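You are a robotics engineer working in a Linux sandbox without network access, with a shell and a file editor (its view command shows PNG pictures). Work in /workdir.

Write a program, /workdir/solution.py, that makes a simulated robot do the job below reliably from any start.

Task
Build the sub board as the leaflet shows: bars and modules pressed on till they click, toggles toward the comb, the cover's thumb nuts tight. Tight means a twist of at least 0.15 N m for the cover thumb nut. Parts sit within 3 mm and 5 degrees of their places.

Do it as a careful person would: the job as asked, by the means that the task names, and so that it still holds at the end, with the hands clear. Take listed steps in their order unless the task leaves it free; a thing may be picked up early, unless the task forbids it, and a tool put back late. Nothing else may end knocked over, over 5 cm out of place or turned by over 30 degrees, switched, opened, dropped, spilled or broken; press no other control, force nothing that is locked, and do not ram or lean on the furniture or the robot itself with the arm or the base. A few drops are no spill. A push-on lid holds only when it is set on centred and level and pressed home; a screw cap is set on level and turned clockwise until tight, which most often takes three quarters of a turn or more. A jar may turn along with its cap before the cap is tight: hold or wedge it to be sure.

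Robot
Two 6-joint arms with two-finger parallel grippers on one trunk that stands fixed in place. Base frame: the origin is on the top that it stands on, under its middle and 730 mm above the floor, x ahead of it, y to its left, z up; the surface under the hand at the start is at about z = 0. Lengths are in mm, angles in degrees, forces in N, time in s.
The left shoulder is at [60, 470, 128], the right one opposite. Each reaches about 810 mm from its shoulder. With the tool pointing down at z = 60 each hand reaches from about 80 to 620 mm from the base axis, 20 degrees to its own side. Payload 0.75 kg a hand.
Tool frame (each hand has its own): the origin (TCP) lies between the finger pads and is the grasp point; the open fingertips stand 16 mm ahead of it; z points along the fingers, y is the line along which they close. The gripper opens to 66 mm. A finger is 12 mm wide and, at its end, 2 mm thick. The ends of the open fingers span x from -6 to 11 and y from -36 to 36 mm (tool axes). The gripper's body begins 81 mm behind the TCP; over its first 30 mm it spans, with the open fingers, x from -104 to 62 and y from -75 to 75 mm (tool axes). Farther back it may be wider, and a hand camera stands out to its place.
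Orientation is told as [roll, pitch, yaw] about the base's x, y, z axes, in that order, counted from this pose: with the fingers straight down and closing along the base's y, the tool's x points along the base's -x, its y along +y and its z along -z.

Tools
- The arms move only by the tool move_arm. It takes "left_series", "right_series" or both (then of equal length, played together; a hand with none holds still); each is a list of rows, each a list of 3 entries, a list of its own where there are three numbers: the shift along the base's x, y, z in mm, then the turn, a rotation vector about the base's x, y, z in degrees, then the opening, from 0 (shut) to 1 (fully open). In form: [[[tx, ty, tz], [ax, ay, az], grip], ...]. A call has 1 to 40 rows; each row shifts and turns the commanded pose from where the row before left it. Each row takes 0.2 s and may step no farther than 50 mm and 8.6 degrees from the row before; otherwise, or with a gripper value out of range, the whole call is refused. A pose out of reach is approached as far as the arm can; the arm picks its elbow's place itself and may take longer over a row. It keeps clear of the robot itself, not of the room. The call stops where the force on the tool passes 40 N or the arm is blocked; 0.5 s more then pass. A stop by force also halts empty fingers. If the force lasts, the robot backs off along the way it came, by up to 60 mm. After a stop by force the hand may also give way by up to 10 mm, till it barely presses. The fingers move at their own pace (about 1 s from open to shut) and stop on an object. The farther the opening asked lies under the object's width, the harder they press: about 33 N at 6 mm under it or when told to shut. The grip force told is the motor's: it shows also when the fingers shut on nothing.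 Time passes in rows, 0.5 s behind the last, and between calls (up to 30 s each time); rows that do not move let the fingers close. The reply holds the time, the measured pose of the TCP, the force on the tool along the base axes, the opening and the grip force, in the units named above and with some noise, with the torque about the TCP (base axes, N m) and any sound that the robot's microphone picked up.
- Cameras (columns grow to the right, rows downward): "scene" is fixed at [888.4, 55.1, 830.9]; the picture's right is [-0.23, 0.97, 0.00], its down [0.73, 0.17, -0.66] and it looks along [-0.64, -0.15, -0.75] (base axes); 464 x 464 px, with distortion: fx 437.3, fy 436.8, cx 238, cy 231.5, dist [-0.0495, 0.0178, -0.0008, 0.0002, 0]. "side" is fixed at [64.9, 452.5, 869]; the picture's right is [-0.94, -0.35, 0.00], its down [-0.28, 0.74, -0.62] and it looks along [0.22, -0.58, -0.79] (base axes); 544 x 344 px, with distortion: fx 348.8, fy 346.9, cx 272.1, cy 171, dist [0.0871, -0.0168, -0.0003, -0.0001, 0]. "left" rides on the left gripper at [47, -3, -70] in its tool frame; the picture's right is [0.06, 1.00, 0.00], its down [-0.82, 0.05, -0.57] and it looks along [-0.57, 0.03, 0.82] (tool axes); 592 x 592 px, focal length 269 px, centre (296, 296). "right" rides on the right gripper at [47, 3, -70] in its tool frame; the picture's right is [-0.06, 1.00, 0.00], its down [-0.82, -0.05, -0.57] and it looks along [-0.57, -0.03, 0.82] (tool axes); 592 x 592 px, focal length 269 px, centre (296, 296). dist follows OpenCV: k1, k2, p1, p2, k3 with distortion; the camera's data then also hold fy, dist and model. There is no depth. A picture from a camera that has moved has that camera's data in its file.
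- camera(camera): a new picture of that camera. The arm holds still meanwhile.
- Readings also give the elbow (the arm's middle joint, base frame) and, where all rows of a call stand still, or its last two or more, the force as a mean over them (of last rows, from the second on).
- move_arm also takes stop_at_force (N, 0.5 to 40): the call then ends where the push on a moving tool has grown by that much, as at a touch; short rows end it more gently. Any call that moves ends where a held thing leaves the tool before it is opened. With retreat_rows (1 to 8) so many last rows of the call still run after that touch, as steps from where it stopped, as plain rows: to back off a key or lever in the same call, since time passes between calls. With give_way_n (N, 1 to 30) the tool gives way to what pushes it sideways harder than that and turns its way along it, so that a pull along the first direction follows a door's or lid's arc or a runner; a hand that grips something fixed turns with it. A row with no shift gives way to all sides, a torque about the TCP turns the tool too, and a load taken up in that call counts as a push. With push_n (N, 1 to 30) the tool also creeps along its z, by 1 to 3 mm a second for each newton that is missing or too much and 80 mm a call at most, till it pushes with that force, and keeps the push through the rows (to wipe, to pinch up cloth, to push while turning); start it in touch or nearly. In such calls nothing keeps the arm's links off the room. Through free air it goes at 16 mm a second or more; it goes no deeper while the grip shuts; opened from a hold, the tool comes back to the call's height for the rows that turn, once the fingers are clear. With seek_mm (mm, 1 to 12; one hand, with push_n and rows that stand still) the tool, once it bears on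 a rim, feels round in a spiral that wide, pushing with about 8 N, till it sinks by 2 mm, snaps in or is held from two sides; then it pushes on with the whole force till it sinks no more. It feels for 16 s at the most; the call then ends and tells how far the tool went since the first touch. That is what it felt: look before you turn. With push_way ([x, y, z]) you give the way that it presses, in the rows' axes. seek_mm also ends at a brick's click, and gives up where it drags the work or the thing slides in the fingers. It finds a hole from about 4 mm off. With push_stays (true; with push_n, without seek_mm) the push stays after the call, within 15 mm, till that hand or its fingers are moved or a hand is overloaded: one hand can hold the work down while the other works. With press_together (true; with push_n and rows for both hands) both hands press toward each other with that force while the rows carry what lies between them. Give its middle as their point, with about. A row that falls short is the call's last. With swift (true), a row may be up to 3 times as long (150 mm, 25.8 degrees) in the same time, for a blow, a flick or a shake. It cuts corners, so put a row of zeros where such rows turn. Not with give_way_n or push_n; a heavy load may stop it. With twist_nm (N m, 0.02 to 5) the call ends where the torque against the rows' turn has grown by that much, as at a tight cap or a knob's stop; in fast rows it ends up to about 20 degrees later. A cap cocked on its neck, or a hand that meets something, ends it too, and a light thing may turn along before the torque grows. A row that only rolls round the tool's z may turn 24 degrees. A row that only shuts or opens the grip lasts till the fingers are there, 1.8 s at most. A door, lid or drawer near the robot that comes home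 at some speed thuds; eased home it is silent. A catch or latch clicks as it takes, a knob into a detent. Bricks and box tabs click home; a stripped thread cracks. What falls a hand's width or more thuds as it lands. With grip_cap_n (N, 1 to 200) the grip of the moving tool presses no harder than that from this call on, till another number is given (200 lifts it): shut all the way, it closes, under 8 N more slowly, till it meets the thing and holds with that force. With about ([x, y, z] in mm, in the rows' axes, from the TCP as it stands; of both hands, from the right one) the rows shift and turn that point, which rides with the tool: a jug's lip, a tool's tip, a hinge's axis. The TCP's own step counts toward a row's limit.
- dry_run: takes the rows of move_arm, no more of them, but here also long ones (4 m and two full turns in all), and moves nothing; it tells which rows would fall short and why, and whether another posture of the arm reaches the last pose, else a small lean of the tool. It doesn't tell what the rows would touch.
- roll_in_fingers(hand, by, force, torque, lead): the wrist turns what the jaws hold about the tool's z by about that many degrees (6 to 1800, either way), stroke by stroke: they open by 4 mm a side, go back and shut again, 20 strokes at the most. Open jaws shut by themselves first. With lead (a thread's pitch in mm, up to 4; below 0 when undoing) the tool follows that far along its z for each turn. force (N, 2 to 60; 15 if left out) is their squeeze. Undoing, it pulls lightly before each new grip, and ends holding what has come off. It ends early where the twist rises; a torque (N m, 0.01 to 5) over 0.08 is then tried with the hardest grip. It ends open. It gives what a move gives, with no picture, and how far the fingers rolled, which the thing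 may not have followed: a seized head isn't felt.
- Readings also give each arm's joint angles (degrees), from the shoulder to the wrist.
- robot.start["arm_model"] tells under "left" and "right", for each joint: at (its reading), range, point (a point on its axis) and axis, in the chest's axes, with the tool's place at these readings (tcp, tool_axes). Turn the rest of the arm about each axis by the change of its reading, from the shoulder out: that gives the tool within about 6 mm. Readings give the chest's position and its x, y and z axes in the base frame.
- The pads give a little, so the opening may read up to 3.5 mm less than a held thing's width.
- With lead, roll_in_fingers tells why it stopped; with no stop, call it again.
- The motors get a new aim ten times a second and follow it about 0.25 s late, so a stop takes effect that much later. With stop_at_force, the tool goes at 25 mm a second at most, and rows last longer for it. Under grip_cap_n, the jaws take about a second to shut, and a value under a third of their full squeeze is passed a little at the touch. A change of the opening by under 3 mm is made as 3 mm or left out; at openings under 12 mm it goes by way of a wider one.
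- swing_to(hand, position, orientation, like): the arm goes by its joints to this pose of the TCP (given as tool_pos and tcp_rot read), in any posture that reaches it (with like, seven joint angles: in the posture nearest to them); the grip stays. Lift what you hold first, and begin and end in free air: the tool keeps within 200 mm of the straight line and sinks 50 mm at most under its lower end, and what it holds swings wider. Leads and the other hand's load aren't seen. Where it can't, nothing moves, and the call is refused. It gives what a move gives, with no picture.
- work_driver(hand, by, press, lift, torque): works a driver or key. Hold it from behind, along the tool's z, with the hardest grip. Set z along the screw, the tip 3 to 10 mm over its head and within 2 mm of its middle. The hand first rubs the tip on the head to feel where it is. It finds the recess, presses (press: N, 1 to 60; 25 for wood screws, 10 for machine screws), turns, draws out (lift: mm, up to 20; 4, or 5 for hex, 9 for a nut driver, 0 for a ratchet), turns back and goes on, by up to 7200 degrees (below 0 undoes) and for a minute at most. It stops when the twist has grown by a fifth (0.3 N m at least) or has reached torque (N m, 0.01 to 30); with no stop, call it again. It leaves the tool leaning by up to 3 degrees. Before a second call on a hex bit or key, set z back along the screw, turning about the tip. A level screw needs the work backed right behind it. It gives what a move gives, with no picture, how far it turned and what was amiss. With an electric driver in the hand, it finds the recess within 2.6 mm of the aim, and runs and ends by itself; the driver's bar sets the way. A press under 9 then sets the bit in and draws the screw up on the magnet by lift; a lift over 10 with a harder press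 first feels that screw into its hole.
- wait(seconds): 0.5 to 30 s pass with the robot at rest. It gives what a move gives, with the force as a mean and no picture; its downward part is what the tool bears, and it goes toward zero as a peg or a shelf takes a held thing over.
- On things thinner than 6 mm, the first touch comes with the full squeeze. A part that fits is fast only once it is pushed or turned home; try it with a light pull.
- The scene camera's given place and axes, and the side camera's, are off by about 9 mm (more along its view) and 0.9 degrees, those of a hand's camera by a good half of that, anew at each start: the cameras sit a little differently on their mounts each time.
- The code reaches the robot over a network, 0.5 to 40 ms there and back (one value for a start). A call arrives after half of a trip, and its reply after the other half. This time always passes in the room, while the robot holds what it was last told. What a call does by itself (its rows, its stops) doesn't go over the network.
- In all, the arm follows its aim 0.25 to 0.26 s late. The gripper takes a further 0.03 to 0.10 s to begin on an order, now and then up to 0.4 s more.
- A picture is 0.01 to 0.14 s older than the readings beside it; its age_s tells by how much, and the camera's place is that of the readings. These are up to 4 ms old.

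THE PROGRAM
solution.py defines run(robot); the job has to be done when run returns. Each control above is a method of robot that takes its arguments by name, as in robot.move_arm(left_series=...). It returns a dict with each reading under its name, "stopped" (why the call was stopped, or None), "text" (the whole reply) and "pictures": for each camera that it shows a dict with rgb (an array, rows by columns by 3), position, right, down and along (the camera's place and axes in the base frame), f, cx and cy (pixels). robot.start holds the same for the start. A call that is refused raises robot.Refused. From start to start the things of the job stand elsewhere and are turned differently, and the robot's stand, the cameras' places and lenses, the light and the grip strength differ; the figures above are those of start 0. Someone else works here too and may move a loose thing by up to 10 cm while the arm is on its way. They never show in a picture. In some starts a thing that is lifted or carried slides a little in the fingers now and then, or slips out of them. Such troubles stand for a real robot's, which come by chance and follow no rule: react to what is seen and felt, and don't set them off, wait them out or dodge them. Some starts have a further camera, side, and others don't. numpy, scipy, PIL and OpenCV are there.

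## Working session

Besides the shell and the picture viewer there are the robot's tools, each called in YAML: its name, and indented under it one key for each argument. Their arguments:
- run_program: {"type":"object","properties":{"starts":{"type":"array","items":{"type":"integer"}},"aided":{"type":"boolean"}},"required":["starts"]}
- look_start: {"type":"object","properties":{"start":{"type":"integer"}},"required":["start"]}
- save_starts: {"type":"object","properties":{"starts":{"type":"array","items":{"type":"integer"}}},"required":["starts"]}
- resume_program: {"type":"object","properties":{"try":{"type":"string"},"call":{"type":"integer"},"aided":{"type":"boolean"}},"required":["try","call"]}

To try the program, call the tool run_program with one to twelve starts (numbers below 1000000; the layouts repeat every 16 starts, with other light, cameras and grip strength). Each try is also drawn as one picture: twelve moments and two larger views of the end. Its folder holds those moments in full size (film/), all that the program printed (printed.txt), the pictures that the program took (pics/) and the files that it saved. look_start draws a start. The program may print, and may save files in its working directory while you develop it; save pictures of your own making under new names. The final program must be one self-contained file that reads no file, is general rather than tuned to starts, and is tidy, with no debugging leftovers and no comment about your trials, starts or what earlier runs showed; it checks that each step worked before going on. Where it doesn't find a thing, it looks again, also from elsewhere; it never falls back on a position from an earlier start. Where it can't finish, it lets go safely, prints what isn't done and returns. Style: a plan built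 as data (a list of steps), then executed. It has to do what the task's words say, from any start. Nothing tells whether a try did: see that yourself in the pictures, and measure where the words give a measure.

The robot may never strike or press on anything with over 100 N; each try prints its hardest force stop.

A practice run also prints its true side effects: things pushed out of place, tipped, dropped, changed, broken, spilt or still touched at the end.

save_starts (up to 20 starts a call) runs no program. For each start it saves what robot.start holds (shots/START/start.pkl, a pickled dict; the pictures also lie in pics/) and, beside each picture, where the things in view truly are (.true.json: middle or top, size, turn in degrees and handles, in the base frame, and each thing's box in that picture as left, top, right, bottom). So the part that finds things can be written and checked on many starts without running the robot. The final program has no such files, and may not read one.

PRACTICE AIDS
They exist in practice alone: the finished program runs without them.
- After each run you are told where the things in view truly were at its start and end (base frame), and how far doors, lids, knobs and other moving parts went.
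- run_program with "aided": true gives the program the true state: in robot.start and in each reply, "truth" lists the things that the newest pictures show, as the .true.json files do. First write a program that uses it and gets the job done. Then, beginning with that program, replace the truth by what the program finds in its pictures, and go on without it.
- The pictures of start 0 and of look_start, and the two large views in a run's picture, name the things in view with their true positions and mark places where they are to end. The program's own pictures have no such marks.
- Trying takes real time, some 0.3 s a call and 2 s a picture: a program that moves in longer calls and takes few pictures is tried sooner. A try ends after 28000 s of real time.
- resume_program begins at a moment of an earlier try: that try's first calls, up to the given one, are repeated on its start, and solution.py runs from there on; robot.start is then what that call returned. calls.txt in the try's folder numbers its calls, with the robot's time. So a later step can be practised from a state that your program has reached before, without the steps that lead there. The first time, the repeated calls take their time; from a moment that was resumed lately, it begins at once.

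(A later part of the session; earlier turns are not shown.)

```bash
cd /workdir/dev/src; cat 35_search.py; cd ..; cat debug.py hooks.py sm.py lg.sh
```

```text
# ----------------------------------------------------------------------------------------------
# Searching pictures for a part: by its colours first, then by its edges
# ----------------------------------------------------------------------------------------------
WORK_AREA = np.array([(30, -640, -5), (640, 400, 130)])
CELL = 2
Skin = namedtuple('Skin', 'points normals material area')
Find = namedtuple('Find', 'frame fit fill worth')
NEUTRAL = [MATERIALS.index(name) for name in ('white', 'case', 'grey', 'steel', 'black', 'gloss', 'dark')]
BELIEVED = 0.72


def tint(rgb):
    """Two measures of hue and one of brightness."""
    red, green, blue = np.moveaxis(np.log(np.asarray(rgb, np.float32) + 12), -1, 0)
    return np.stack([red - blue, green - (red + blue) / 2, (red + green + blue) / 3], axis=-1)


def tint_density(tints, usual, glossy):
    """How likely each tint is for a material whose usual tint is given."""
    hue = np.hypot(*usual[:2])
    way = usual[:2] / max(hue, 1e-6)
    widths = np.array([0.06 + 0.12 * hue, 0.02 + 0.05 * hue, 0.6 if glossy else 0.38], np.float32)
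    away = tints - usual.astype(np.float32)
    if hue > 0.15:
        away = away @ np.array([[way[0], -way[1], 0], [way[1], way[0], 0], [0, 0, 1]], np.float32)
    return (1 + ((away / widths) ** 2).sum(-1) / 6) ** -4.5 / widths.prod()


@functools.cache
def skin_of(shape):
    """Sample points of a shape's outside, each with the area that it stands for."""
    pitch, rows = shape.radius / 45, []
    for axis, side in itertools.product(range(3), (1, -1)):
        ticks = [np.arange(low + pitch / 2, high, pitch) for low, high in shape.bounds.T]
        ticks[axis] = [shape.middle[axis]]
        eye = shape.middle + 2000 * side * np.eye(3)[axis]
        rays = (np.array(list(itertools.product(*ticks))) - eye) / 2000
        depth, solid, normal = shape.cast(eye, rays)
        met = np.isfinite(depth)
        rows.append(np.c_[eye + rays[met] * depth[met, None], normal[met], shape.material[solid[met]],
                          pitch ** 2 * np.abs(normal[met, axis])])
    rows, kept = np.vstack(rows), []
    for material in np.unique(rows[:, 6]):
        own = np.random.default_rng(0).permutation(rows[rows[:, 6] == material])
        share = len(own) / len(rows)
        kept.append(own[:int(220 * share) + 14])
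        kept[-1][:, 7] *= len(own) / len(kept[-1]) * (2.5 if share < 0.1 else 1)
    kept = np.vstack(kept).astype(np.float32)
    return Skin(kept[:, :3], kept[:, 3:6], kept[:, 6].astype(int), kept[:, 7])


class Evidence:
    """For each spot of a view: how much more it looks like each material than like the known scene."""

    def __init__(self, view, scene):
        self.view = view
        self.size = view.size // CELL
        columns, rows = np.meshgrid(*(np.arange(n) for n in self.size))
        pixels = CELL * np.c_[columns.ravel(), rows.ravel()] + (CELL - 1) / 2
        self.rays = view.rays(pixels)
        hits = cast(scene, view.eye, self.rays)
        blind = cv2.erode(view.blind_depth(pixels).reshape(rows.shape), np.ones((3, 3), np.uint8)).ravel()
        self.depth = np.minimum(hits.depth, blind)
        self.material = np.where(blind < hits.depth, MATERIALS.index('black'), hits.material)
        self.open = (blind > hits.depth) & np.isfinite(hits.depth)
        tints = tint(cv2.resize(view.rgb, tuple(self.size), interpolation=cv2.INTER_AREA)).reshape(-1, 3)
        usual = tint(PALETTE)
        some = np.flatnonzero(self.open & (self.depth < 2 * view.eye[2]) & (hits.normal[:, 2] > 0.7))[::7]
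        for _ in range(5 if len(some) else 0):
            away = tints[some] - usual[self.material[some]]
            agree = np.exp(-0.5 * ((away / (0.1, 0.05, 0.4)) ** 2).sum(1))
            usual += agree @ away / (agree.sum() + 5)
        self.density = np.array([tint_density(tints, colour - 0.15 * Z, name == 'gloss')
                                 for name, colour in zip(MATERIALS, usual)])
        self.weigh()
        self.drop_large(False)

    def weigh(self):
        expected = np.zeros(len(self.depth), np.float32)
        for material in np.unique(self.material[self.material >= 0]):
            near = cv2.dilate((self.material == material).astype(np.uint8).reshape(self.size[::-1]), None)
            expected = np.maximum(expected, self.density[material] * near.ravel())
        anything = expected + 0.1 * self.density.max(0) + 0.1
        self.odds = np.maximum(np.log(self.density / anything + 1e-6), -2.3) / 2.3 * self.open

    def drop_large(self, everywhere):
        """Leaves out unexplained patches that are too wide for a small part, or only those of the floor."""
        strange = (self.odds[NEUTRAL].max(0) > 0.2) | (self.material == MATERIALS.index('dark'))
        width = int(48 * self.view.focal / max(self.view.eye[2], 60) / CELL)
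        patches = cv2.medianBlur(strange.astype(np.uint8).reshape(self.size[::-1]), 5)
        patches = cv2.morphologyEx(patches, cv2.MORPH_OPEN, cv2.getStructuringElement(cv2.MORPH_ELLIPSE, (width, width)))
        aside = self.view.eye[1] + self.rays[:, 1] * np.minimum(self.depth, 1e4) < BOARD_Y[0] - 30
        self.open &= (cv2.dilate(patches, None, iterations=2).ravel() == 0) | ~(everywhere | aside)
        self.odds *= self.open

    def add(self, body):
        hits = cast([body], self.view.eye, self.rays)
        first = hits.depth < self.depth
        self.depth[first], self.material[first] = hits.depth[first], hits.material[first]
        self.weigh()

    def likeness(self, skin, frames):
        """For each frame: the area of the skin that looks right less what looks wrong, and all that shows."""
        seen = (inverse(self.view.frame) @ frames).astype(np.float32)
        local = carry_all(seen, skin.points)
        depth = np.maximum(local[..., 2], 1)
        facing = -np.einsum('fnk,fnk->fn', skin.normals @ np.swapaxes(seen[:, :3, :3], 1, 2), local)
        column, row = (((self.view.centre[k] + 0.5 + self.view.focal * local[..., k] / depth) / CELL).astype(int)
                       for k in (0, 1))
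        inside = (column > 0) & (column < self.size[0]) & (row > 0) & (row < self.size[1])
        index = np.where(inside, row * self.size[0] + column, 0)
        shows = inside & (depth < self.depth[index] + 4) & self.open[index]
        area = np.maximum(facing, 0) / np.linalg.norm(local, axis=2) * skin.area * shows
        area *= 0.35 + 0.65 * np.maximum(frames[:, 2, :3].astype(np.float32) @ skin.normals.T, 0)
        return (area * self.odds[skin.material, index]).sum(1), area.sum(1)

    def spots(self, skin, near, reach):
        """Points of the known scene that seem hidden by the skin's materials, their rays, and how surely."""
        odds = self.odds[np.unique(skin.material)].max(0).astype(np.float32).reshape(self.size[::-1])
        odds = cv2.blur(odds, (3, 3)).ravel()
        rows = np.flatnonzero((odds > 0.3) & self.open)
        points = self.view.eye + self.rays[rows] * self.depth[rows, None]
        wanted = (np.all((points > WORK_AREA[0]) & (points < WORK_AREA[1]), axis=1)
                  & (np.linalg.norm(points[:, :2] - near[:2], axis=1) < reach))
        return np.c_[points, self.rays[rows], odds[rows] ** 2 * self.depth[rows] ** 2][wanted]


def laid_down(shape, relief, places, axes):
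    """Frames of a shape with these axes and its middle over these places, lowered till it touches."""
    frames = pose(places - axes @ shape.middle, axes)
    points = carry_all(frames, shape.points[::len(shape.points) // 200 + 1])
    frames[:, 2, 3] -= (points[..., 2] - relief.under(points, -2)).min(1)
    return frames


def difference(kind, frames, frame):
    """How far the part's corners move at most between each of the frames and frame, twins counted alike."""
    corners = np.array(list(itertools.product(*kind.shape.bounds.T)))
    there = carry_all(frame @ np.array(kind.twins), corners)
    return np.linalg.norm(carry_all(frames, corners)[:, None] - there, axis=3).max(2).min(1)


def leaders(kind, frames, worth, among, count):
    """The best frames that are unlike each other and not all at one spot."""
    order, best = np.flatnonzero(among)[np.argsort(-worth[among])[:600]], []
    places = carry_all(frames, kind.shape.middle[None])[:, 0, :2]
    while len(order) and len(best) < count:
        best.append(order[0])
        order = order[difference(kind, frames[order], frames[best[-1]]) > 0.4 * kind.shape.radius]
        same_spot = np.linalg.norm(places - places[best[-1]], axis=1) < kind.shape.radius
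        if same_spot[best].sum() >= 0.6 * count:
            order = order[~same_spot[order]]
    return best


def guesses(kind, evidence, relief, near, reach, spurned):
    """The likeliest frames of a part by its colours, level ones and leaning ones."""
    rng, shape, skin = np.random.default_rng(2), kind.shape, skin_of(kind.shape)
    spots = [e.spots(skin, near, reach) for e in evidence]
    evidence = [e for e, found in zip(evidence, spots) if len(found) > 3]
    if not evidence:
        return []

    def chance(places):
        """Less for places off the board's end, and near those that have been looked into."""
        odds = np.exp(np.minimum(places[:, 1] - BOARD_Y[0] + 50, 0) / 35)
        for place in spurned:
            odds[np.linalg.norm(places[:, :2] - place[:2], axis=1) < 1.3 * shape.radius] *= 0.02
        return odds

    total, spots = 2500, np.vstack(spots)
    weights = spots[:, 6] * chance(spots)
    spots = spots[rng.choice(len(spots), total, p=weights / weights.sum())]
    rests = np.array([swing(down, -Z) for down, _ in kind.rests])
    axes = turn(rng.uniform(0, 360, (total, 1)) * Z) @ rests[rng.integers(len(rests), size=total)]
    height = np.abs(axes[:, 2]) @ (shape.bounds[1] - shape.bounds[0]) * rng.uniform(0.3, 1, total)
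    places = spots[:, :3] + spots[:, 3:6] * (height / np.minimum(spots[:, 5], -0.3))[:, None]
    for scale, count in ((1, 40), (0.6, 26), (0.35, 16), (0.2, 12), (0.1, 8), (0, 6)):
        frames = laid_down(shape, relief, places, axes)
        worth = sum(e.likeness(skin, frames)[0] for e in evidence)
        worth = np.where(frames[:, 2, 3] < 110, np.minimum(worth, worth * chance(places)), -np.inf)
        rest = np.array([angle(axes @ down, -Z) < 1 for down, _ in kind.rests])
        level = rest.any(0)
        best = leaders(kind, frames, worth, level, count) + leaders(kind, frames, worth, ~level, count // 2)
        best = list(dict.fromkeys(best + [i for own in rest for i in leaders(kind, frames, worth, own, count // 6)]))
        if scale:
            parents = np.repeat(best, 30)
            jitter = rng.normal(size=(len(parents), 6)) * scale * np.r_[[0.3 * shape.radius] * 3, 25, 25, 25]
            jitter[:, 3:5] *= rng.random((len(parents), 1)) < np.where(level[parents, None], 0.25, 1)
            jitter[::30] = 0
            places, axes = places[parents] + jitter[:, :3], turn(jitter[:, 3:]) @ axes[parents]
    return [frames[i] for i in best if worth[i] > 0.3 * worth.max() > 0]


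def confirm(part, frame, evidence, scene, relief, spread):
    """Fits the part's edges near frame, lying level if it will, and weighs the result."""
    shape, skin = part.shape, skin_of(part.shape)
    views = [e.view for e in evidence if e.likeness(skin, frame[None])[1][0] > 0.1 * shape.radius ** 2]

    def weighed(frame, fit):
        right, area = np.sum([e.likeness(skin, frame[None]) for e in evidence], axis=0)[:, 0]
        fill = right / max(area, 0.35 * shape.radius ** 2)
        hover = frame[2, 3] - laid_down(shape, relief, carry(frame, shape.middle), frame[None, :3, :3])[0, 2, 3]
        return Find(frame, fit, fill, fit.score * min(1, fit.support / 12) + fill / 2 - max(abs(hover) - 2, 0) / 30)

    free = weighed(*fit_body(views, part.moved(frame), scene, spread, 600))
    axes = free.frame[:3, :3]
    down = min((axes @ down for down, _ in part.kind.rests), key=lambda down: down[2])
    if angle(down, -Z) > 16 or free.worth < BELIEVED - 0.25:
        return free
    frame = laid_down(shape, relief, carry(free.frame, shape.middle), (swing(down, -Z) @ axes)[None])[0]
    level = weighed(*fit_body(views, part.moved(frame), scene, doubt((2, 2, 0.6), (0.4, 0.4, 3)), 200, 2))
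    return level if level.worth > free.worth - 0.04 else free._replace(worth=free.worth - 0.04)


def look_alikes(part, relief):
    """The part's frame, and for a small part also its frame upside down."""
    frames = [part.frame]
    if part.shape.radius < 25:
        axes = part.frame[:3, :3] @ turn(180 * Y)
        frames.append(laid_down(part.shape, relief, part.middle(), axes[None])[0])
    return frames


def search(part, evidence, scene, relief, near=np.zeros(2), reach=np.inf):
    """The best find of the part within reach of near, or None."""
    spurned = []
    for _ in range(3):
        frames = guesses(part.kind, evidence, relief, near, reach, spurned)
        finds = [confirm(part, frame, evidence, scene, relief, doubt(2 + part.shape.radius / 30, 5)) for frame in frames]
        best = max(finds, key=lambda find: find.worth, default=None)
        if best is None or best.worth > BELIEVED:
            return best
        spurned += [carry(frame, part.shape.middle) for frame in frames[:2]]
    return None


def search_all(parts, views, scene):
    """Gives frames to those of the parts that the views show: the large ones first, the surest first."""
    scene, evidence = list(scene), [Evidence(view, scene) for view in views]

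    def accept(part, find):
        part.frame = find.frame
        scene.append(part)
        for e in evidence:
            e.add(part)

    relief = Relief(scene)
    for part in parts:
        if part.nest is not None and part.last_seen is None:
            find = confirm(part, part.nest, evidence, scene, relief, doubt(1.5, 1))
            if find.worth > BELIEVED + 0.05:
                accept(part, find)
    for least in (1e6, 8e4, 2e4, 0):
        wanted = [part for part in parts if part.frame is None and np.ptp(part.shape.bounds, axis=0).prod() > least]
        if least == 2e4:
            for e in evidence:
                e.drop_large(True)
        while wanted:
            relief = Relief(scene)
            finds = [(search(part, evidence, scene, relief), part) for part in {p.shape: p for p in wanted}.values()]
            finds = sorted((pair for pair in finds if pair[0]), key=lambda pair: -pair[0].worth)
            taken = []
            for find, part in finds:
                if all(np.linalg.norm(carry(find.frame, part.shape.middle) - other.middle()) > other.shape.radius
                       for other in taken):
                    accept(part, find)
                    taken.append(part)
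            wanted = [part for part in wanted if part.frame is None and any(part.shape is p.shape for _, p in finds)]

# ======================= DEV ONLY =======================
import pickle, traceback, time
np.set_printoptions(precision=2, suppress=True, linewidth=200)
class Recorder:
    def __init__(s, robot):
        s._r = robot; s.start = robot.start; s.Refused = robot.Refused; s.log = [('start', {}, s._pack(robot.start))]
    def _pack(s, r):
        r = dict(r); r['pictures'] = {k: dict(p, rgb=cv2.imencode('.jpg', np.asarray(p['rgb']), [1, 98, cv2.IMWRITE_JPEG_SAMPLING_FACTOR, cv2.IMWRITE_JPEG_SAMPLING_FACTOR_444])[1]) for k, p in r.get('pictures', {}).items()}
        return r
    def __getattr__(s, name):
        def f(**kw):
            r = getattr(s._r, name)(**kw); s.log.append((name, kw, s._pack(r))); return r
        return f
REC = None
_LOG = []
def dbg(*a):
    _LOG.append(f'[{len(REC.log) - 1 if REC else 0}] ' + ' '.join(f'{x:.2f}' if isinstance(x, (float, np.floating)) else str(x) for x in a))
def run(robot):
    global REC
    REC = Recorder(robot); t = time.process_time()
    try: main(REC)
    except Exception: dbg(traceback.format_exc()); print(traceback.format_exc()[-600:])
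    finally:
        dbg('cpu', time.process_time() - t); finish()
        pickle.dump(REC.log, open('replay.pkl', 'wb')); open('log.txt', 'w').write('\n'.join(_LOG) + '\n')
def said(r): return [l for l in r['text'].splitlines() if not l.startswith(('left_','right_','chest','time','left joints','right joints'))]
def truth_of(name): return [(*map(int,t['centre']),int(t['yaw']),t['tilt']) for t in REC.log[-1][2].get('truth',[]) if t['name'] in name and 195<t['centre'][0]<385 and -260<t['centre'][1]<70]
VIEWS=[]
_look=Bench.look
def _look2(b,arm):
    v=_look(b,arm); VIEWS.append((arm.held and arm.held.name,len(REC.log)-1,arm.side,v.frame,v.blinds,{p.name:p.frame for p in b.parts},arm.mount,v.located))
    if not v.located: dbg('NOT LOCATED')
    return v
Bench.look=_look2
_call=Arm.call
def _call2(a,control,**kw):
    r=_call(a,control,**kw); t=[l for l in said(r) if not l.startswith('stops so far')]
    if t and t!=['heard: snap'] and control!='roll_in_fingers': dbg('SAID',t)
    CMDS.append((len(REC.log)-1,a.side,a.command,a.joints,a.guessing))
    return r
Arm.call=_call2; CMDS=[]
STATES=[]
def checkpoint(b,step):
    STATES.append((len(REC.log)-1,step.name,pickle.dumps(({p.name:(p.frame,bool(p.seat),p.last_seen) for p in b.parts},{s:(a.calibration.__dict__,a.lag.__dict__,{k:v for k,v in a.__dict__.items() if k not in('robot','calibration','lag','reply','held')}) for s,a in b.arms.items()},b.stand.frame))))
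    dbg('CHECKPOINT',step.name)
def finish():
    pickle.dump(VIEWS,open('views.pkl','wb')); pickle.dump(STATES,open('states.pkl','wb')); pickle.dump(CMDS,open('cmds.pkl','wb'))

_survey=Bench.survey
def _survey2(b):
    _survey(b); dbg('SURVEY missing',[p.name for p in b.parts if p.frame is None]); checkpoint(b,Step('survey',None,None))
Bench.survey=_survey2
# sm.py run... : one line per step
import sys,re
for d in sys.argv[1:]:
    print('==',d); last=0; c={}
    for l in open(f'/workdir/runs/{d}/log.txt'):
        l=re.sub(r'\s+',' ',re.sub(r'np.float\d*','',l)); m=re.match(r'\[(\d+)\] ?(\S+)',l)
        if not m: continue
        k=m[2]; c[k]=c.get(k,0)+1
        if k=='RESULT': res=l[l.index('RESULT')+7:]
        if k=='CHECKPOINT' and 'survey' not in l:
            n=int(m[1]); res=re.sub(r'\.0\b','',res)
            tr=re.findall(r'\((?:\[)?(-?\d+), (-?\d+), (-?\d+)\]?, (-?\d+), (\d+)\)',res)
            print('%4d L%d s%d w%d M%d k%d'%(n-last,c.get('LEG',0),c.get('lined',0),c.get('wiggled',0),c.get('MISHAP',0),c.get('stroke',0)),res[:res.rindex(' [(')] if ' [(' in res else res,' '.join(','.join(t) for t in tr)); last=n; c={}
#!/bin/bash
# lg.sh rundir from to
sed 's/np.float[0-9]*//g; s/  */ /g' /workdir/runs/$1/log.txt | awk -F'[][]' -v a=${2:-0} -v b=${3:-99999} '$2>=a && $2<=b' | cut -c1-${W:-200}
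```

```bash
cd /workdir/dev/src; cat 30_vision.py; grep -n "^def \|^class \|    def " 10_geometry.py
```

```text
# ----------------------------------------------------------------------------------------------
# Pictures, and fitting shapes to their edges
# ----------------------------------------------------------------------------------------------
class View:
    """A picture, its camera's frame, and the fingers that stand in front of it."""

    def __init__(self, picture, frame, blinds=()):
        self.rgb = np.asarray(picture['rgb'], np.float32)
        self.focal = picture['f']
        self.centre = np.array([picture['cx'], picture['cy']]) - 0.5
        if np.any(picture.get('dist', 0)):
            lens = np.array([[self.focal, 0, self.centre[0]], [0, picture['fy'], self.centre[1]], [0, 0, 1]])
            ideal = lens.copy()
            ideal[1, 1] = self.focal
            self.rgb = cv2.undistort(self.rgb, lens, np.asarray(picture['dist'], float), None, ideal)
        self.size = np.array(self.rgb.shape[1::-1])
        self.frame, self.blinds, self.located = frame, blinds, False

    @property
    def eye(self):
        return self.frame[:3, 3]

    def project(self, points):
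        local = carry(inverse(self.frame), points)
        depth = local[..., 2]
        return self.centre + self.focal * local[..., :2] / np.maximum(depth, 1e-3)[..., None], depth

    def inside(self, pixels, margin=0):
        return np.all((pixels >= margin) & (pixels <= self.size - 1 - margin), axis=-1)

    def local_rays(self, pixels):
        return np.c_[(pixels - self.centre) / self.focal, np.ones(len(pixels))]

    def rays(self, pixels):
        return self.local_rays(pixels) @ self.frame[:3, :3].T

    def blind_depth(self, pixels):
        """How far along each pixel's ray a finger begins."""
        rays, depth = self.local_rays(pixels), np.full(len(pixels), np.inf)
        for planes in self.blinds:
            rate = rays @ planes[:, :3].T
            reach = -planes[:, 3] / np.where(np.abs(rate) < 1e-9, 1e-9, rate)
            enter = np.where(rate < 0, reach, 0).max(1)
            leave = np.where(rate >= 0, reach, np.inf).min(1)
            depth = np.where(enter < leave, np.minimum(depth, enter), depth)
        return depth

    def sample(self, pixels):
        grid = pixels.astype(np.float32).reshape(len(pixels), -1, 2)
        values = cv2.remap(self.rgb, grid, None, cv2.INTER_LINEAR, borderMode=cv2.BORDER_REPLICATE)
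        return values.reshape(pixels.shape[:-1] + (3,))


Edges = namedtuple('Edges', 'points tangents owner contrast weight')


def even_out(edges):
    """Lessens the weight of long straight edges, whose points all share one error."""
    lines = np.c_[edges.tangents, np.cross(edges.points, edges.tangents)]
    which = np.unique(np.round(lines, 2), axis=0, return_inverse=True)[1].ravel()
    edges.weight[:] *= np.maximum(np.bincount(which, edges.weight)[which] / 3, 1) ** -0.75


def image_normals(view, points, tangents):
    pixels, depth = view.project(points)
    way = unit(view.project(points + 0.1 * tangents)[0] - pixels)
    return pixels, np.c_[-way[:, 1], way[:, 0]], depth


def seen_edges(view, body, scene, most=700):
    """The body's edge points that show in the view, and the change of colour expected across each."""
    points, tangents, owner = body.shape.edges(carry(inverse(body.frame), view.eye))
    world, way = carry(body.frame, points), tangents @ body.frame[:3, :3].T
    pixels, normals, depth = image_normals(view, world, way)
    length = np.linalg.norm(np.cross(way, unit(world - view.eye)), axis=1) * body.shape.spacing * view.focal
    length /= np.maximum(depth, 1)
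    rows = np.flatnonzero(view.inside(pixels, 4) & (depth > 15) & (length > 0.25))
    rows = rows[::len(rows) // (4 * most) + 1]
    across = np.array([-1.4, -0.12, 0.12, 1.4])
    probes = (pixels[rows, None] + across[:, None] * normals[rows, None]).reshape(-1, 2)
    hits = cast([body] + [b for b in scene if b.name != body.name], view.eye, view.rays(probes))
    reach, material, own = hits.depth.reshape(-1, 4), hits.material.reshape(-1, 4), hits.body.reshape(-1, 4) == 0
    facing, depth = hits.normal.reshape(-1, 4, 3), depth[rows]
    reach = np.minimum(reach, 1e5)

    def differ(i, j, jump):
        return ((material[:, i] != material[:, j]) | ((facing[:, i] * facing[:, j]).sum(1) < 0.6)
                | (np.abs(reach[:, i] - reach[:, j]) > jump))

    stroke = owner[rows] < 0
    slack = 0.5 + depth / 200
    on_it = ((np.abs(reach[:, 1:3] - depth[:, None]) < slack[:, None]) & own[:, 1:3]).any(1)
    good = on_it & (reach[:, 1:3].min(1) > depth - slack) & (stroke | differ(1, 2, 2 * slack))
    wide = (pixels[rows, None] + np.array([-3, 3])[:, None] * normals[rows, None]).reshape(-1, 2)
    good &= view.blind_depth(wide).reshape(-1, 2).min(1) > depth
    colour = PALETTE[material] * (0.65 + 0.35 * facing[..., 2:])
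    contrast = np.log(colour[:, 2] / colour[:, 1])
    same = material[:, 1] == material[:, 2]
    contrast[(material[:, 1:3] < 0).any(1) | stroke] = 0
    weight = np.minimum(length[rows] / 4, 1.0) * np.where(same & ~stroke, 0.4, 1.0)
    weight *= np.where(differ(0, 1, 12 * slack) | differ(2, 3, 12 * slack), 0.25, 1.0)
    keep = np.flatnonzero(good)
    keep = keep[::len(keep) // most + 1]
    rows = rows[keep]
    return Edges(points[rows], tangents[rows], owner[rows], contrast[keep], weight[keep])


STEP = 0.5


def edge_profiles(view, pixels, normals, edges, span):
    """How well the picture shows each edge, at half-pixel steps across it."""
    steps = np.arange(-span - 2.5, span + 2.6, STEP)
    spots = pixels[:, None] + steps[:, None] * normals[:, None]
    along = 1.3 * np.c_[normals[:, 1], -normals[:, 0]][:, None]
    colour = (view.sample(spots) + view.sample(spots + along) + view.sample(spots - along)) / 3
    x = np.arange(-5, 6) * STEP
    bell = np.exp(-x ** 2 / (2 * 0.7 ** 2))
    level = cv2.filter2D(colour, -1, np.full((1, 11), 1 / 11))[:, 5:-5] + 25
    slope = cv2.filter2D(colour, -1, (x * bell / (x * x * bell).sum())[None])[:, 5:-5]
    slope /= cv2.blur(level, (21, 1))
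    size = np.linalg.norm(edges.contrast, axis=1)[:, None]
    signed = (slope * unit(edges.contrast)[:, None]).sum(2)
    vague = np.clip(1 - size / 1.2, 0.1, 1)
    response = np.maximum(signed, 0) * (1 - vague) + vague * np.linalg.norm(slope, axis=2)
    dark = edges.owner < 0
    if dark.any():
        curve = (x * x - (x * x * bell).sum() / bell.sum()) * bell
        ridge = cv2.filter2D(colour[dark], -1, (curve / np.abs(curve).sum())[None])[:, 5:-5] / level[dark]
        response[dark] = 3 * np.maximum(ridge.mean(2), 0)
    return response ** 2 / (response ** 2 + 0.06 ** 2), response


def profile_peaks(quality, response, span):
    """Offsets of the profiles' peaks, and their strength (zero where there is no peak)."""
    left, mid, right = response[:, :-2], response[:, 1:-1], response[:, 2:]
    peak = (mid > left) & (mid >= right)
    fine = np.where(peak, 0.5 * (right - left) / np.maximum(2 * mid - left - right, 1e-9), 0)
    places = (np.arange(1, response.shape[1] - 1) + fine) * STEP - span
    beside = cv2.dilate(mid, np.ones((1, 11), np.uint8))
    strength = np.where(peak, quality[:, 1:-1] * mid / np.maximum(beside, 1e-9), 0)
    best = np.argsort(-strength, axis=1)[:, :8]
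    return np.take_along_axis(places, best, 1), np.take_along_axis(strength, best, 1)


def edge_rates(view, world, normals, pivot):
    """Pixels that each edge point moves across its edge as its body is nudged about pivot."""
    local = carry(inverse(view.frame), world)
    push = np.c_[normals, -(normals * local[:, :2]).sum(1) / local[:, 2]] * (view.focal / local[:, 2:])
    push = push @ view.frame[:3, :3].T
    return np.c_[push, np.cross(world - pivot, push) * RAD]


def match_peaks(places, strength, expected, width):
    """Each edge point's likeliest offset, and how far to trust it."""
    odds = strength * np.exp(-0.5 * ((places - expected[:, None]) / width) ** 2)
    best = odds.argmax(1)
    rows = np.arange(len(best))
    return places[rows, best], odds[rows, best] ** 2 / (odds.sum(1) + 0.15) ** 2 * 1.3, odds[rows, best]


Fit = namedtuple('Fit', 'step spread score support')
PIXEL_NOISE = 1.3


def fit_step(rates, weight, quality, response, span, mean, spread, rng, search, thorough):
    """The small step, near a prior, that best lays edge points on their peaks."""
    places, strength = profile_peaks(quality, response, span)
    stiffness = np.linalg.inv(spread)
    starts = [np.zeros(6)]
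    if search:
        some = np.arange(len(weight))[::len(weight) // 250 + 1]
        blur = max(1.2, span / 12)
        soft = cv2.GaussianBlur(cv2.dilate(quality[some], np.ones((1, 3), np.uint8)), (0, 1), blur / STEP)
        trials = mean + rng.normal(size=(search, 6)) @ np.linalg.cholesky(spread).T
        for narrow in (0.35, 0.15, 0):
            moves = trials @ rates[some].T
            index = np.clip(np.rint((moves + span) / STEP), 0, soft.shape[1] - 1).astype(int)
            worth = (soft[np.arange(len(some)), index] * (np.abs(moves) < span)) @ weight[some]
            worth *= 1 - 0.004 * (((trials - mean) @ stiffness) * (trials - mean)).sum(1)
            order, leaders = np.argsort(-worth)[:300], []
            while len(order) and len(leaders) < (24 if narrow else 5):
                leaders.append(order[0])
                order = order[np.sqrt(((moves[order] - moves[order[0]]) ** 2).mean(1)) > blur]
            trials = trials[leaders]
            if narrow:
                jitter = rng.normal(size=(len(trials), search // 40, 6)) @ np.linalg.cholesky(spread).T
                jitter[:, 0] = 0
                trials = (trials[:, None] + narrow * jitter).reshape(-1, 6)
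        starts += list(trials)

    def refined(step, widths):
        for width in widths:
            target, trust, _ = match_peaks(places, strength, rates @ step, width)
            scaled = rates.T * (trust * weight / PIXEL_NOISE ** 2)
            total = scaled @ rates + stiffness
            step = np.linalg.solve(total, scaled @ target + stiffness @ mean)
        score = match_peaks(places, strength, rates @ step, 0.8)[2] @ weight
        worth = score - 0.25 * (step - mean) @ stiffness @ (step - mean)
        return worth, Fit(step, np.linalg.inv(total), score / weight.sum(), weight.sum())

    fits = [refined(step, (2.5, 2.0, 1.5, 1.2, 1.0, 0.8) if search else (1.5, 1.2, 1.0, 0.8, 0.8)) for step in starts]
    best = max(fits, key=lambda fit: fit[0])[1]
    if thorough:
        sizes, ways = np.linalg.eigh(best.spread)
        fits += [refined(best.step + k * np.sqrt(sizes[i]) * ways[:, i], (1.0, 1.0, 0.8, 0.8))
                 for i in (-1, -2) for k in (-12, -9, -6, -4, 4, 6, 9, 12)]
    return max(fits, key=lambda fit: fit[0])[1]


def fit_frame(start, spread, measure, search=2000, rounds=3, thorough=False):
    """Fits a frame near start. measure(frame, span) gives rates, weights and profiles of edge points."""
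    rng, frame, fit = np.random.default_rng(1), start, Fit(np.zeros(6), spread, 0.0, 0.0)
    wide = spread
    for k in range(rounds):
        hunt = search if k == 0 or (k == 1 and np.trace(wide) > 0) else 0
        found = measure(frame, wide if hunt else None)
        if found is None:
            return start, Fit(np.zeros(6), spread, 0.0, 0.0)
        rates, weight, quality, response, span = found
        mean = offset(start, frame)
        fit = fit_step(rates, weight, quality, response, span, mean if k == 0 or not hunt else 0 * mean,
                       wide if hunt else spread, rng, hunt, thorough and k < 2)
        frame = nudged(frame, fit.step)
        wide = spread * (0.12 if span > 14 and k == 0 and rounds > 3 else 0)
    return frame, fit


def measure_edges(groups, spread, sign=1):
    """Profiles for groups of (view, world points, world tangents, edges, pivot)."""
    placed = []
    for view, world, way, edges, pivot in groups:
        if len(world):
            pixels, normals, _ = image_normals(view, world, way)
            placed.append((view, pixels, normals, edges, sign * edge_rates(view, world, normals, pivot)))
    if sum(len(p[1]) for p in placed) < 8:
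        return None
    rates = np.vstack([p[4] for p in placed])
    span = 5
    if spread is not None:
        span = int(np.clip(2.6 * np.percentile(np.sqrt(((rates @ spread) * rates).sum(1)), 80) + 2, 6, 60))
    profiles = [edge_profiles(*p[:4], span) for p in placed]
    return (rates, np.concatenate([p[3].weight for p in placed]), np.vstack([p[0] for p in profiles]),
            np.vstack([p[1] for p in profiles]), span)


def edge_group(view, body, scene, pivot, most=700):
    edges = seen_edges(view, body, scene, most)
    return view, carry(body.frame, edges.points), edges.tangents @ body.frame[:3, :3].T, edges, pivot


def fit_camera(view, marks, scene, spread, search=2000, rounds=3):
    """Moves the view's camera so that the marks, bodies with known places, match the picture."""
    def measure(frame, wide):
        view.frame = frame
        return measure_edges([edge_group(view, mark, scene, view.eye) for mark in marks], wide, -1)

    view.frame, fit = fit_frame(view.frame, spread, measure, search, rounds)
    return fit


def fit_body(views, body, scene, spread, search=2000, rounds=3, thorough=False):
    """The body's frame that matches the views best. It turns about its middle, as spread says."""
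    centre = pose(body.shape.middle)

    def measure(frame, wide):
        trial = body.moved(frame @ inverse(centre))
        groups = [edge_group(view, trial, scene, frame[:3, 3], 400) for view in views]
        for group in groups if thorough else ():
            even_out(group[3])
        return measure_edges(groups, wide)

    frame, fit = fit_frame(body.frame @ centre, spread, measure, search, rounds, thorough)
    return frame @ inverse(centre), fit


def doubt(shift, rotation, axes=np.eye(3)):
    """A covariance for nudges, from standard deviations along and about the given axes."""
    both = np.kron(np.eye(2), axes)
    return both @ np.diag(np.r_[np.ones(3) * shift, np.ones(3) * rotation] ** 2) @ both.T
18:def unit(v):
23:def turn(rotvec):
27:def rotvec(matrix):
31:def pose(place=(0, 0, 0), axes=np.eye(3)):
37:def inverse(frame):
41:def carry(frame, points):
45:def carry_all(frames, points):
49:def shifted(frame, shift):
53:def nudged(frame, step):
58:def offset(frame, start):
63:def angle(a, b):
67:def swing(start, end):
75:def line(start, end, count=12):
81:def wrapped(degrees):
100:def box(x, y, z, material, sharp=True):
106:def rod(x, y, diameter, z, material, sharp=True):
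110:def around(middle, width):
114:def paint(z):
118:def lattice(solid, spacing):
125:class Shape:
128:    def __init__(self, solids, spacing, lines=()):
145:    def _run(self, owner, start, end):
150:    def _runs(self, owner, solid):
169:    def edges(self, eye):
182:    def distance(self, points):
193:    def cast(self, eye, rays):
223:class Body:
224:    def __init__(self, name, shape, frame=None):
227:    def middle(self):
230:    def corners(self):
233:    def moved(self, frame):
240:def cast(bodies, eye, rays):
```

```bash
cd /workdir; ls runs | tail -8; for d in runs/020_*; do tail -n 2 $d/log.txt; tail -n 1 $d/calls.txt | cut -c1-150; awk '{print $3}' $d/calls.txt | sort | uniq -c | sort -rn | head -5; ls -la --time-style=full-iso $d | head -20; done 2>&1 | head -120
```

```text
016_start0
017_start3
018_start0
019_start0
020_start0
020_start10
020_start3
020_start5
[1998] CHECKPOINT cover thumb nut
[1999] cpu 325.95
1999 3210.6 s move_arm
   1999 s
total 63024
drwxr-xr-x  4 agent agent     4096 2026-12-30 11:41:27.789376193 +0000 .
drwxr-xr-x 41 agent agent     4096 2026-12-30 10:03:26.209161226 +0000 ..
-rw-r--r--  1 agent agent    43598 1970-01-01 00:00:00.000000000 +0000 calls.txt
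-rw-r--r--  1 agent agent   387787 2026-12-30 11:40:32.149374160 +0000 cmds.pkl
drwxr-xr-x  2 agent agent     4096 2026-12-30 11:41:27.593376186 +0000 film
-rw-r--r--  1 agent agent  1216379 1970-01-01 00:00:00.000000000 +0000 film.png
-rw-r--r--  1 agent agent    88325 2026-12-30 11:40:32.277261538 +0000 log.txt
drwxr-xr-x  2 agent agent    24576 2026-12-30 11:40:26.213102179 +0000 pics
-rw-r--r--  1 agent agent        0 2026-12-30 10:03:25.881692048 +0000 printed.txt
-rw-r--r--  1 agent agent 61646996 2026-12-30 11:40:32.269374164 +0000 replay.pkl
-rw-r--r--  1 agent agent   115878 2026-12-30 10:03:25.468636903 +0000 solution.py
-rw-r--r--  1 agent agent   407129 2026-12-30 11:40:32.138846906 +0000 states.pkl
-rw-r--r--  1 agent agent   577329 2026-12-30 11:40:32.133374159 +0000 views.pkl
[582] MISHAP twenty five amp breaker the hand cannot get down there
[589] cpu 239.76
589 1151.5 s move_arm
    589 s
total 31028
drwxr-xr-x  4 agent agent     4096 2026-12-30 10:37:15.309235388 +0000 .
drwxr-xr-x 41 agent agent     4096 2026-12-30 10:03:26.209161226 +0000 ..
-rw-r--r--  1 agent agent    12012 1970-01-01 00:00:00.000000000 +0000 calls.txt
-rw-r--r--  1 agent agent   102368 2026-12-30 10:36:43.893234240 +0000 cmds.pkl
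drwxr-xr-x  2 agent agent     4096 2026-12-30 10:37:14.993235377 +0000 film
-rw-r--r--  1 agent agent  1255099 1970-01-01 00:00:00.000000000 +0000 film.png
-rw-r--r--  1 agent agent    28551 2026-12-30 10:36:44.059470327 +0000 log.txt
drwxr-xr-x  2 agent agent    12288 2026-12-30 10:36:16.079215885 +0000 pics
-rw-r--r--  1 agent agent      249 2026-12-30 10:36:27.673233647 +0000 printed.txt
-rw-r--r--  1 agent agent 29791136 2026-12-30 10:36:44.049234246 +0000 replay.pkl
-rw-r--r--  1 agent agent   115878 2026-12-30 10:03:26.215814168 +0000 solution.py
-rw-r--r--  1 agent agent   178350 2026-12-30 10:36:43.888432558 +0000 states.pkl
-rw-r--r--  1 agent agent   246718 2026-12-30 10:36:43.885234240 +0000 views.pkl
[1309] CHECKPOINT cover thumb nut
[1310] cpu 271.21
1310 2173.9 s move_arm
   1310 s
total 48148
drwxr-xr-x  4 agent agent     4096 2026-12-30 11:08:15.013303359 +0000 .
drwxr-xr-x 41 agent agent     4096 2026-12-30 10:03:26.209161226 +0000 ..
-rw-r--r--  1 agent agent    27983 1970-01-01 00:00:00.000000000 +0000 calls.txt
-rw-r--r--  1 agent agent   244601 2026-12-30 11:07:39.121302047 +0000 cmds.pkl
drwxr-xr-x  2 agent agent     4096 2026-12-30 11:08:14.885303354 +0000 film
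-rw-r--r--  1 agent agent  1193294 1970-01-01 00:00:00.000000000 +0000 film.png
-rw-r--r--  1 agent agent    44867 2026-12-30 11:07:39.256569329 +0000 log.txt
drwxr-xr-x  2 agent agent    20480 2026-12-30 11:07:34.749529428 +0000 pics
-rw-r--r--  1 agent agent        0 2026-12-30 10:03:26.139349813 +0000 printed.txt
-rw-r--r--  1 agent agent 46815239 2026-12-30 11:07:39.245302052 +0000 replay.pkl
-rw-r--r--  1 agent agent   115878 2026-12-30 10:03:25.775701234 +0000 solution.py
-rw-r--r--  1 agent agent   407206 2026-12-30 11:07:39.118118177 +0000 states.pkl
-rw-r--r--  1 agent agent   408544 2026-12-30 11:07:39.113302047 +0000 views.pkl
[2147] MISHAP comb busbar there is no way to take hold of it
[2148] cpu 1701.71
2148 4740.0 s move_arm
   2148 s
total 151216
drwxr-xr-x  4 agent agent      4096 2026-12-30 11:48:56.649392599 +0000 .
drwxr-xr-x 41 agent agent      4096 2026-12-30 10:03:26.209161226 +0000 ..
-rw-r--r--  1 agent agent     46010 1970-01-01 00:00:00.000000000 +0000 calls.txt
-rw-r--r--  1 agent agent    308443 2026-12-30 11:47:39.905389794 +0000 cmds.pkl
drwxr-xr-x  2 agent agent      4096 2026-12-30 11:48:56.233392583 +0000 film
-rw-r--r--  1 agent agent   1229366 1970-01-01 00:00:00.000000000 +0000 film.png
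-rw-r--r--  1 agent agent     46971 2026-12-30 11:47:40.192966942 +0000 log.txt
drwxr-xr-x  2 agent agent     69632 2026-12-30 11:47:20.573480701 +0000 pics
-rw-r--r--  1 agent agent       140 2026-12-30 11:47:29.425389411 +0000 printed.txt
-rw-r--r--  1 agent agent 151203581 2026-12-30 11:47:40.177389804 +0000 replay.pkl
-rw-r--r--  1 agent agent    115878 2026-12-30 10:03:25.116588984 +0000 solution.py
-rw-r--r--  1 agent agent    313818 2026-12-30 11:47:39.893479840 +0000 states.pkl
-rw-r--r--  1 agent agent   1473792 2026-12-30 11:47:39.885389793 +0000 views.pkl
```

```bash
cd /workdir; python3 - <<'E'
import os,glob,time
for d in ['020_start0','020_start3','020_start5','020_start10']:
    fs=sorted(glob.glob(f'runs/{d}/pics/*.png'),key=os.path.getmtime)
    calls=[l.split() for l in open(f'runs/{d}/calls.txt')]
    cams=[c for c in calls if c[3]=='camera']
    print(d,len(fs),len(cams),os.path.basename(fs[5]))
    fs=fs[len(fs)-len(cams):]
    k=max(1,len(fs)//9)
    print('  ',' | '.join('%s c%s t%s'%(time.strftime('%H:%M',time.gmtime(os.path.getmtime(f))),c[0],c[1]) for f,c in list(zip(fs,cams))[::k]))
E
ls runs; free -m; nproc
```

```text
020_start0 320 316 1136_left.png
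   00:00 c4 t7.0 | 00:00 c116 t223.4 | 00:00 c288 t519.4 | 00:00 c539 t929.6 | 00:00 c811 t1373.5 | 00:00 c1026 t1720.7 | 00:00 c1188 t1978.6 | 00:00 c1345 t2233.4 | 00:00 c1490 t2476.3 | 00:00 c1998 t3204.9
020_start3 232 228 555_right.png
   00:00 c4 t6.7 | 00:00 c83 t158.8 | 00:00 c166 t333.3 | 00:00 c255 t489.3 | 00:00 c343 t668.4 | 00:00 c451 t849.1 | 00:00 c592 t1113.3 | 00:00 c698 t1287.3 | 00:00 c807 t1453.6 | 00:00 c1111 t1897.0
020_start5 836 832 747_left.png
   00:00 c5 t9.4 | 00:00 c376 t672.8 | 00:00 c765 t1311.2 | 00:00 c959 t1776.3 | 00:00 c1158 t2235.4 | 00:00 c1351 t2722.6 | 00:00 c1551 t3246.6 | 00:00 c1745 t3738.8 | 00:00 c1942 t4215.1 | 00:00 c2140 t4710.9
020_start10 147 143 298_right.png
   00:00 c5 t9.3 | 00:00 c55 t114.9 | 00:00 c111 t218.3 | 00:00 c164 t296.9 | 00:00 c211 t400.7 | 00:00 c257 t506.4 | 00:00 c287 t588.4 | 00:00 c333 t683.6 | 00:00 c395 t771.5 | 00:00 c468 t900.2
002_start14
003_start0
004_start0
005_start0
006_start8
007_start3
008_start3
009_start106
010_start106
010_start107
011_start112
011_start113
011_start114
011_start115
012_start116
012_start117
012_start118
012_start119
012_start120
012_start121
012_start122
012_start123
012_start124
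012_start125
012_start126
012_start127
013_start129
013_start138
014_start129
015_start0
015_start3
016_start0
017_start3
018_start0
019_start0
020_start0
020_start10
020_start3
020_start5
               total        used        free      shared  buff/cache   available
Mem:            3984         292        3775          13          81        3692
Swap:              0           0           0
2
```

```bash
cd /workdir/dev; python3 sm.py 020_start0 020_start3 020_start5 020_start10 | cut -c1-170
```

```text
== 020_start0
  49 L1 s1 w0 M0 k0 cable entry 1 0.66 [-0.17 -0.1 0.39 -0.53 -0.29 0.35] 376,-38,35,90,0
  33 L1 s1 w1 M0 k0 cable entry 2 0.63 [-0.31 -0.61 0.5 -0.55 -1.81 -0.01] 376,-94,38,90,3 376,-39,35,90,0
  30 L1 s1 w0 M0 k0 cable entry 0 0.60 [ 0.1 0.18 0.09 -0.55 0.67 -0.03] 377,-148,35,-90,0 376,-94,38,90,2 376,-38,35,90,0
  87 L4 s1 w0 M0 k0 earth bar 0.68 [-0.06 0.11 0.24 0.4 -0. 0.07] 348,-50,32,90,0
 804 L9 s37 w46 M6 k0 neutral bar 0.67 [-0.44 -0.42 0.6 -1.24 1.93 0.18] 349,-135,32,90,0
  72 L3 s1 w0 M0 k0 main switch 0.63 [-0.09 0.07 0.67 -2.25 -0.22 -0.08] 289,-19,61,-90,2
  53 L2 s1 w0 M0 k0 earth leakage breaker 0.64 [ 0.24 -0. -0.16 -1.21 0.59 -0.08] 290,-56,61,-90,1
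  57 L2 s1 w1 M0 k0 twenty five amp breaker 0.74 [-0.03 0.29 -0.1 0.01 0.11 0.03] 289,-83,61,-90,0
  52 L2 s1 w0 M0 k0 second twenty amp breaker 0.75 [ 0.12 0.19 -0.09 0.1 -0.11 0.14] 289,-101,61,-90,0
  54 L2 s1 w1 M0 k0 first twenty amp breaker 0.76 [ 0.33 0.53 0. -0.45 0.05 0.11] 290,-101,61,-90,0 290,-118,61,-90,0
  54 L2 s1 w0 M0 k0 ten amp breaker 0.79 [-0.63 -0.15 0.08 0.69 -0.2 -0.01] 289,-137,61,-90,1
  54 L2 s1 w0 M0 k0 six amp breaker 0.76 [-0.22 0.21 -0.02 0.2 -0.11 0.11] 289,-155,61,-90,0
  60 L3 s1 w0 M1 k0 blank module 0.75 [-0.1 -0.75 -0.47 1.72 0.17 0.02] 289,-174,57,90,1
  29 L1 s1 w0 M0 k0 comb busbar 0.45 [-1.3 0.15 1.98 0.48 -1.18 -0.66] 244,-111,73,-91,4
  36 L2 s1 w0 M0 k0 sub board cover 0.65 [-0.33 -0.41 0.36 -0.27 -1.08 0.17] 289,-93,76,-90,1
 230 L1 s1 w1 M0 k9 cover thumb nut 0 0.74 [-0.35 0.68 -3.72 0.68 -4.73 0. ] []  
 244 L3 s2 w1 M0 k9 cover thumb nut 1 0.79 [ 0.05 0.16 -1.91 -1.14 0.44 -0. ] 354,-192,100,154,1
== 020_start3
  57 L2 s1 w0 M0 k0 cable entry 1 0.67 [-0.34 -0.08 -0.31 0.01 -0.61 -0.12] 376,-38,35,-90,0
  55 L3 s1 w0 M1 k0 cable entry 2 0.76 [-0.21 -0.23 0.17 -0.33 -2.3 0.01] 376,-38,35,-90,0 376,-93,38,90,2
  42 L4 s1 w0 M0 k0 cable entry 0 0.63 [ 0.3 0.05 -0.31 -0.4 1.05 0.08] 376,-38,35,-90,0 377,-148,35,-90,0 376,-93,38,90,2
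  83 L4 s1 w0 M0 k0 earth bar 0.69 [-0.16 0.08 0.26 -0.1 0.49 -0.2 ] 348,-50,32,90,0
  74 L4 s1 w0 M2 k0 neutral bar 0.69 [-0.66 -0.37 0.61 -1.05 2.76 0.09] 348,-136,32,90,0
  51 L2 s1 w0 M0 k0 main switch 0.64 [ 0.05 -0.34 -0.04 0.74 0.3 -0.24] 288,-22,61,90,1
  55 L2 s1 w1 M0 k0 earth leakage breaker 0.74 [ 0.1 -0.95 0.84 1.78 0.22 0.22] 288,-58,61,-90,1
  91 L2 s3 w8 M0 k0 twenty five amp breaker 0.74 [ 0.42 -1. 0.74 1.58 0.34 0.16] 288,-85,61,-90,1
  51 L2 s1 w0 M0 k0 second twenty amp breaker 0.74 [ 0.16 -0.66 0.44 0.78 -0.05 0.27] 287,-103,61,-90,0
  53 L2 s1 w1 M0 k0 first twenty amp breaker 0.75 [ 0.65 -0.19 0.44 -0.12 -0.22 0.3 ] 288,-102,61,-90,0 288,-120,61,-90,1
  51 L2 s1 w0 M0 k0 ten amp breaker 0.73 [ 0.52 -0.4 0.06 0.53 -0.07 0.16] 288,-138,61,-90,0
  57 L2 s1 w0 M0 k0 six amp breaker 0.74 [ 0.32 -0.31 -0.17 0.87 -0. 0.25] 288,-156,61,-90,0
  55 L2 s1 w0 M0 k0 blank module 0.69 [-0.13 -0.49 -1.07 1.13 0.12 0.15] 287,-174,57,-90,0
  28 L1 s1 w0 M0 k0 comb busbar 0.45 [-0.36 -0.19 0.74 -0.82 -0.38 -0.25] 243,-110,73,-90,2
  34 L1 s1 w0 M0 k0 sub board cover 0.66 [ 1.6 0.07 -0.39 -0.17 -0.85 -0.24] 289,-92,76,-90,1
 220 L1 s1 w2 M0 k9 cover thumb nut 0 0.78 [ 0.74 -0.49 -1.6 0.03 0.07 0. ] []  
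 252 L1 s4 w4 M0 k10 cover thumb nut 1 0.81 [ 0.81 -1.03 -0.82 -0.13 0.23 -0. ] 353,-193,100,111,1
== 020_start5
  58 L1 s1 w1 M0 k0 cable entry 2 0.68 [ 0.5 0.57 -0.19 -0.02 -0.3 -0.24] 377,-37,35,-90,0
  29 L1 s1 w0 M0 k0 cable entry 0 0.59 [-0.34 0.56 0.4 -0.23 -1.55 -0.11] 377,-37,35,-90,0 377,-92,38,-90,1
  50 L2 s1 w0 M0 k0 cable entry 1 0.56 [-0.36 -0.64 0.51 0.64 0.71 -0.46] 377,-37,35,-90,0 377,-92,38,-90,2 377,-148,35,89,0
  66 L3 s1 w0 M0 k0 earth bar 0.61 [-0.55 0.11 0.28 -0.08 1.78 -0.1 ] 348,-50,32,90,0
  90 L4 s1 w0 M0 k0 neutral bar 0.63 [-0.74 -0.12 0.24 -0.42 2.87 -0.09] 348,-136,32,-90,0
  72 L3 s1 w1 M0 k0 main switch 0.56 [ 0.02 -0.3 -0.21 0.54 0.1 -0.1 ] 288,-21,61,90,1
  54 L2 s1 w1 M0 k0 earth leakage breaker 0.63 [ 0.23 0.42 0.2 -1.17 0.29 -0.13] 288,-57,61,-90,1
  52 L2 s1 w1 M0 k0 twenty five amp breaker 0.79 [ 0.14 0.16 -0.07 0.11 0.13 -0.07] 288,-84,61,-90,0
  53 L2 s1 w0 M0 k0 second twenty amp breaker 0.79 [ 0.17 -0.37 0.09 1.01 0.06 -0.03] 288,-102,61,-90,1
  52 L2 s1 w1 M0 k0 first twenty amp breaker 0.78 [-0.01 0.09 0.12 0.18 0.05 0.03] 288,-102,61,-90,0 288,-120,61,-90,0
  52 L2 s1 w0 M0 k0 ten amp breaker 0.77 [-0.13 0.34 0.28 -0.24 -0.23 0. ] 288,-137,61,-90,0
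  48 L2 s1 w0 M0 k0 six amp breaker 0.78 [-0.07 0.06 -0.03 0.41 0.22 -0.04] 288,-156,61,-90,0
  54 L2 s1 w0 M0 k0 blank module 0.72 [-0.1 -0.17 -0.41 0.75 0.02 -0.02] 288,-174,57,-90,1
== 020_start10
  62 L1 s1 w2 M0 k0 cable entry 2 0.71 [-0.47 -0.33 0.25 0.48 -0.15 0.17] 376,12,35,90,0
  33 L1 s1 w1 M0 k0 cable entry 0 0.69 [-0.5 -0.43 0.57 -0.76 -0.77 -0.14] 376,-44,38,-90,1 376,11,35,90,0
  40 L2 s1 w0 M0 k0 cable entry 1 0.56 [-0.09 -0.28 0.2 -0.36 0.78 -0.37] 376,-98,35,90,0 376,-44,39,-90,0 376,11,35,90,0
  66 L3 s1 w0 M1 k0 earth bar 0.68 [-0.77 -0.11 0.76 -0.42 2.87 0.4 ] 348,0,32,90,0
 152 L12 s1 w0 M0 k0 neutral bar 0.71 [-0.7 -0.16 0.24 -0.47 3.06 -0.08] 348,-86,32,-90,0
  32 L1 s1 w0 M0 k0 main switch 0.64 [ 0.14 0.29 -0.29 -0.18 0.31 0.01] 288,29,61,-90,0
  56 L2 s1 w1 M0 k0 earth leakage breaker 0.69 [ 0.12 -0.24 0.02 -0.19 0.29 -0.34] 288,-7,61,-90,0
```

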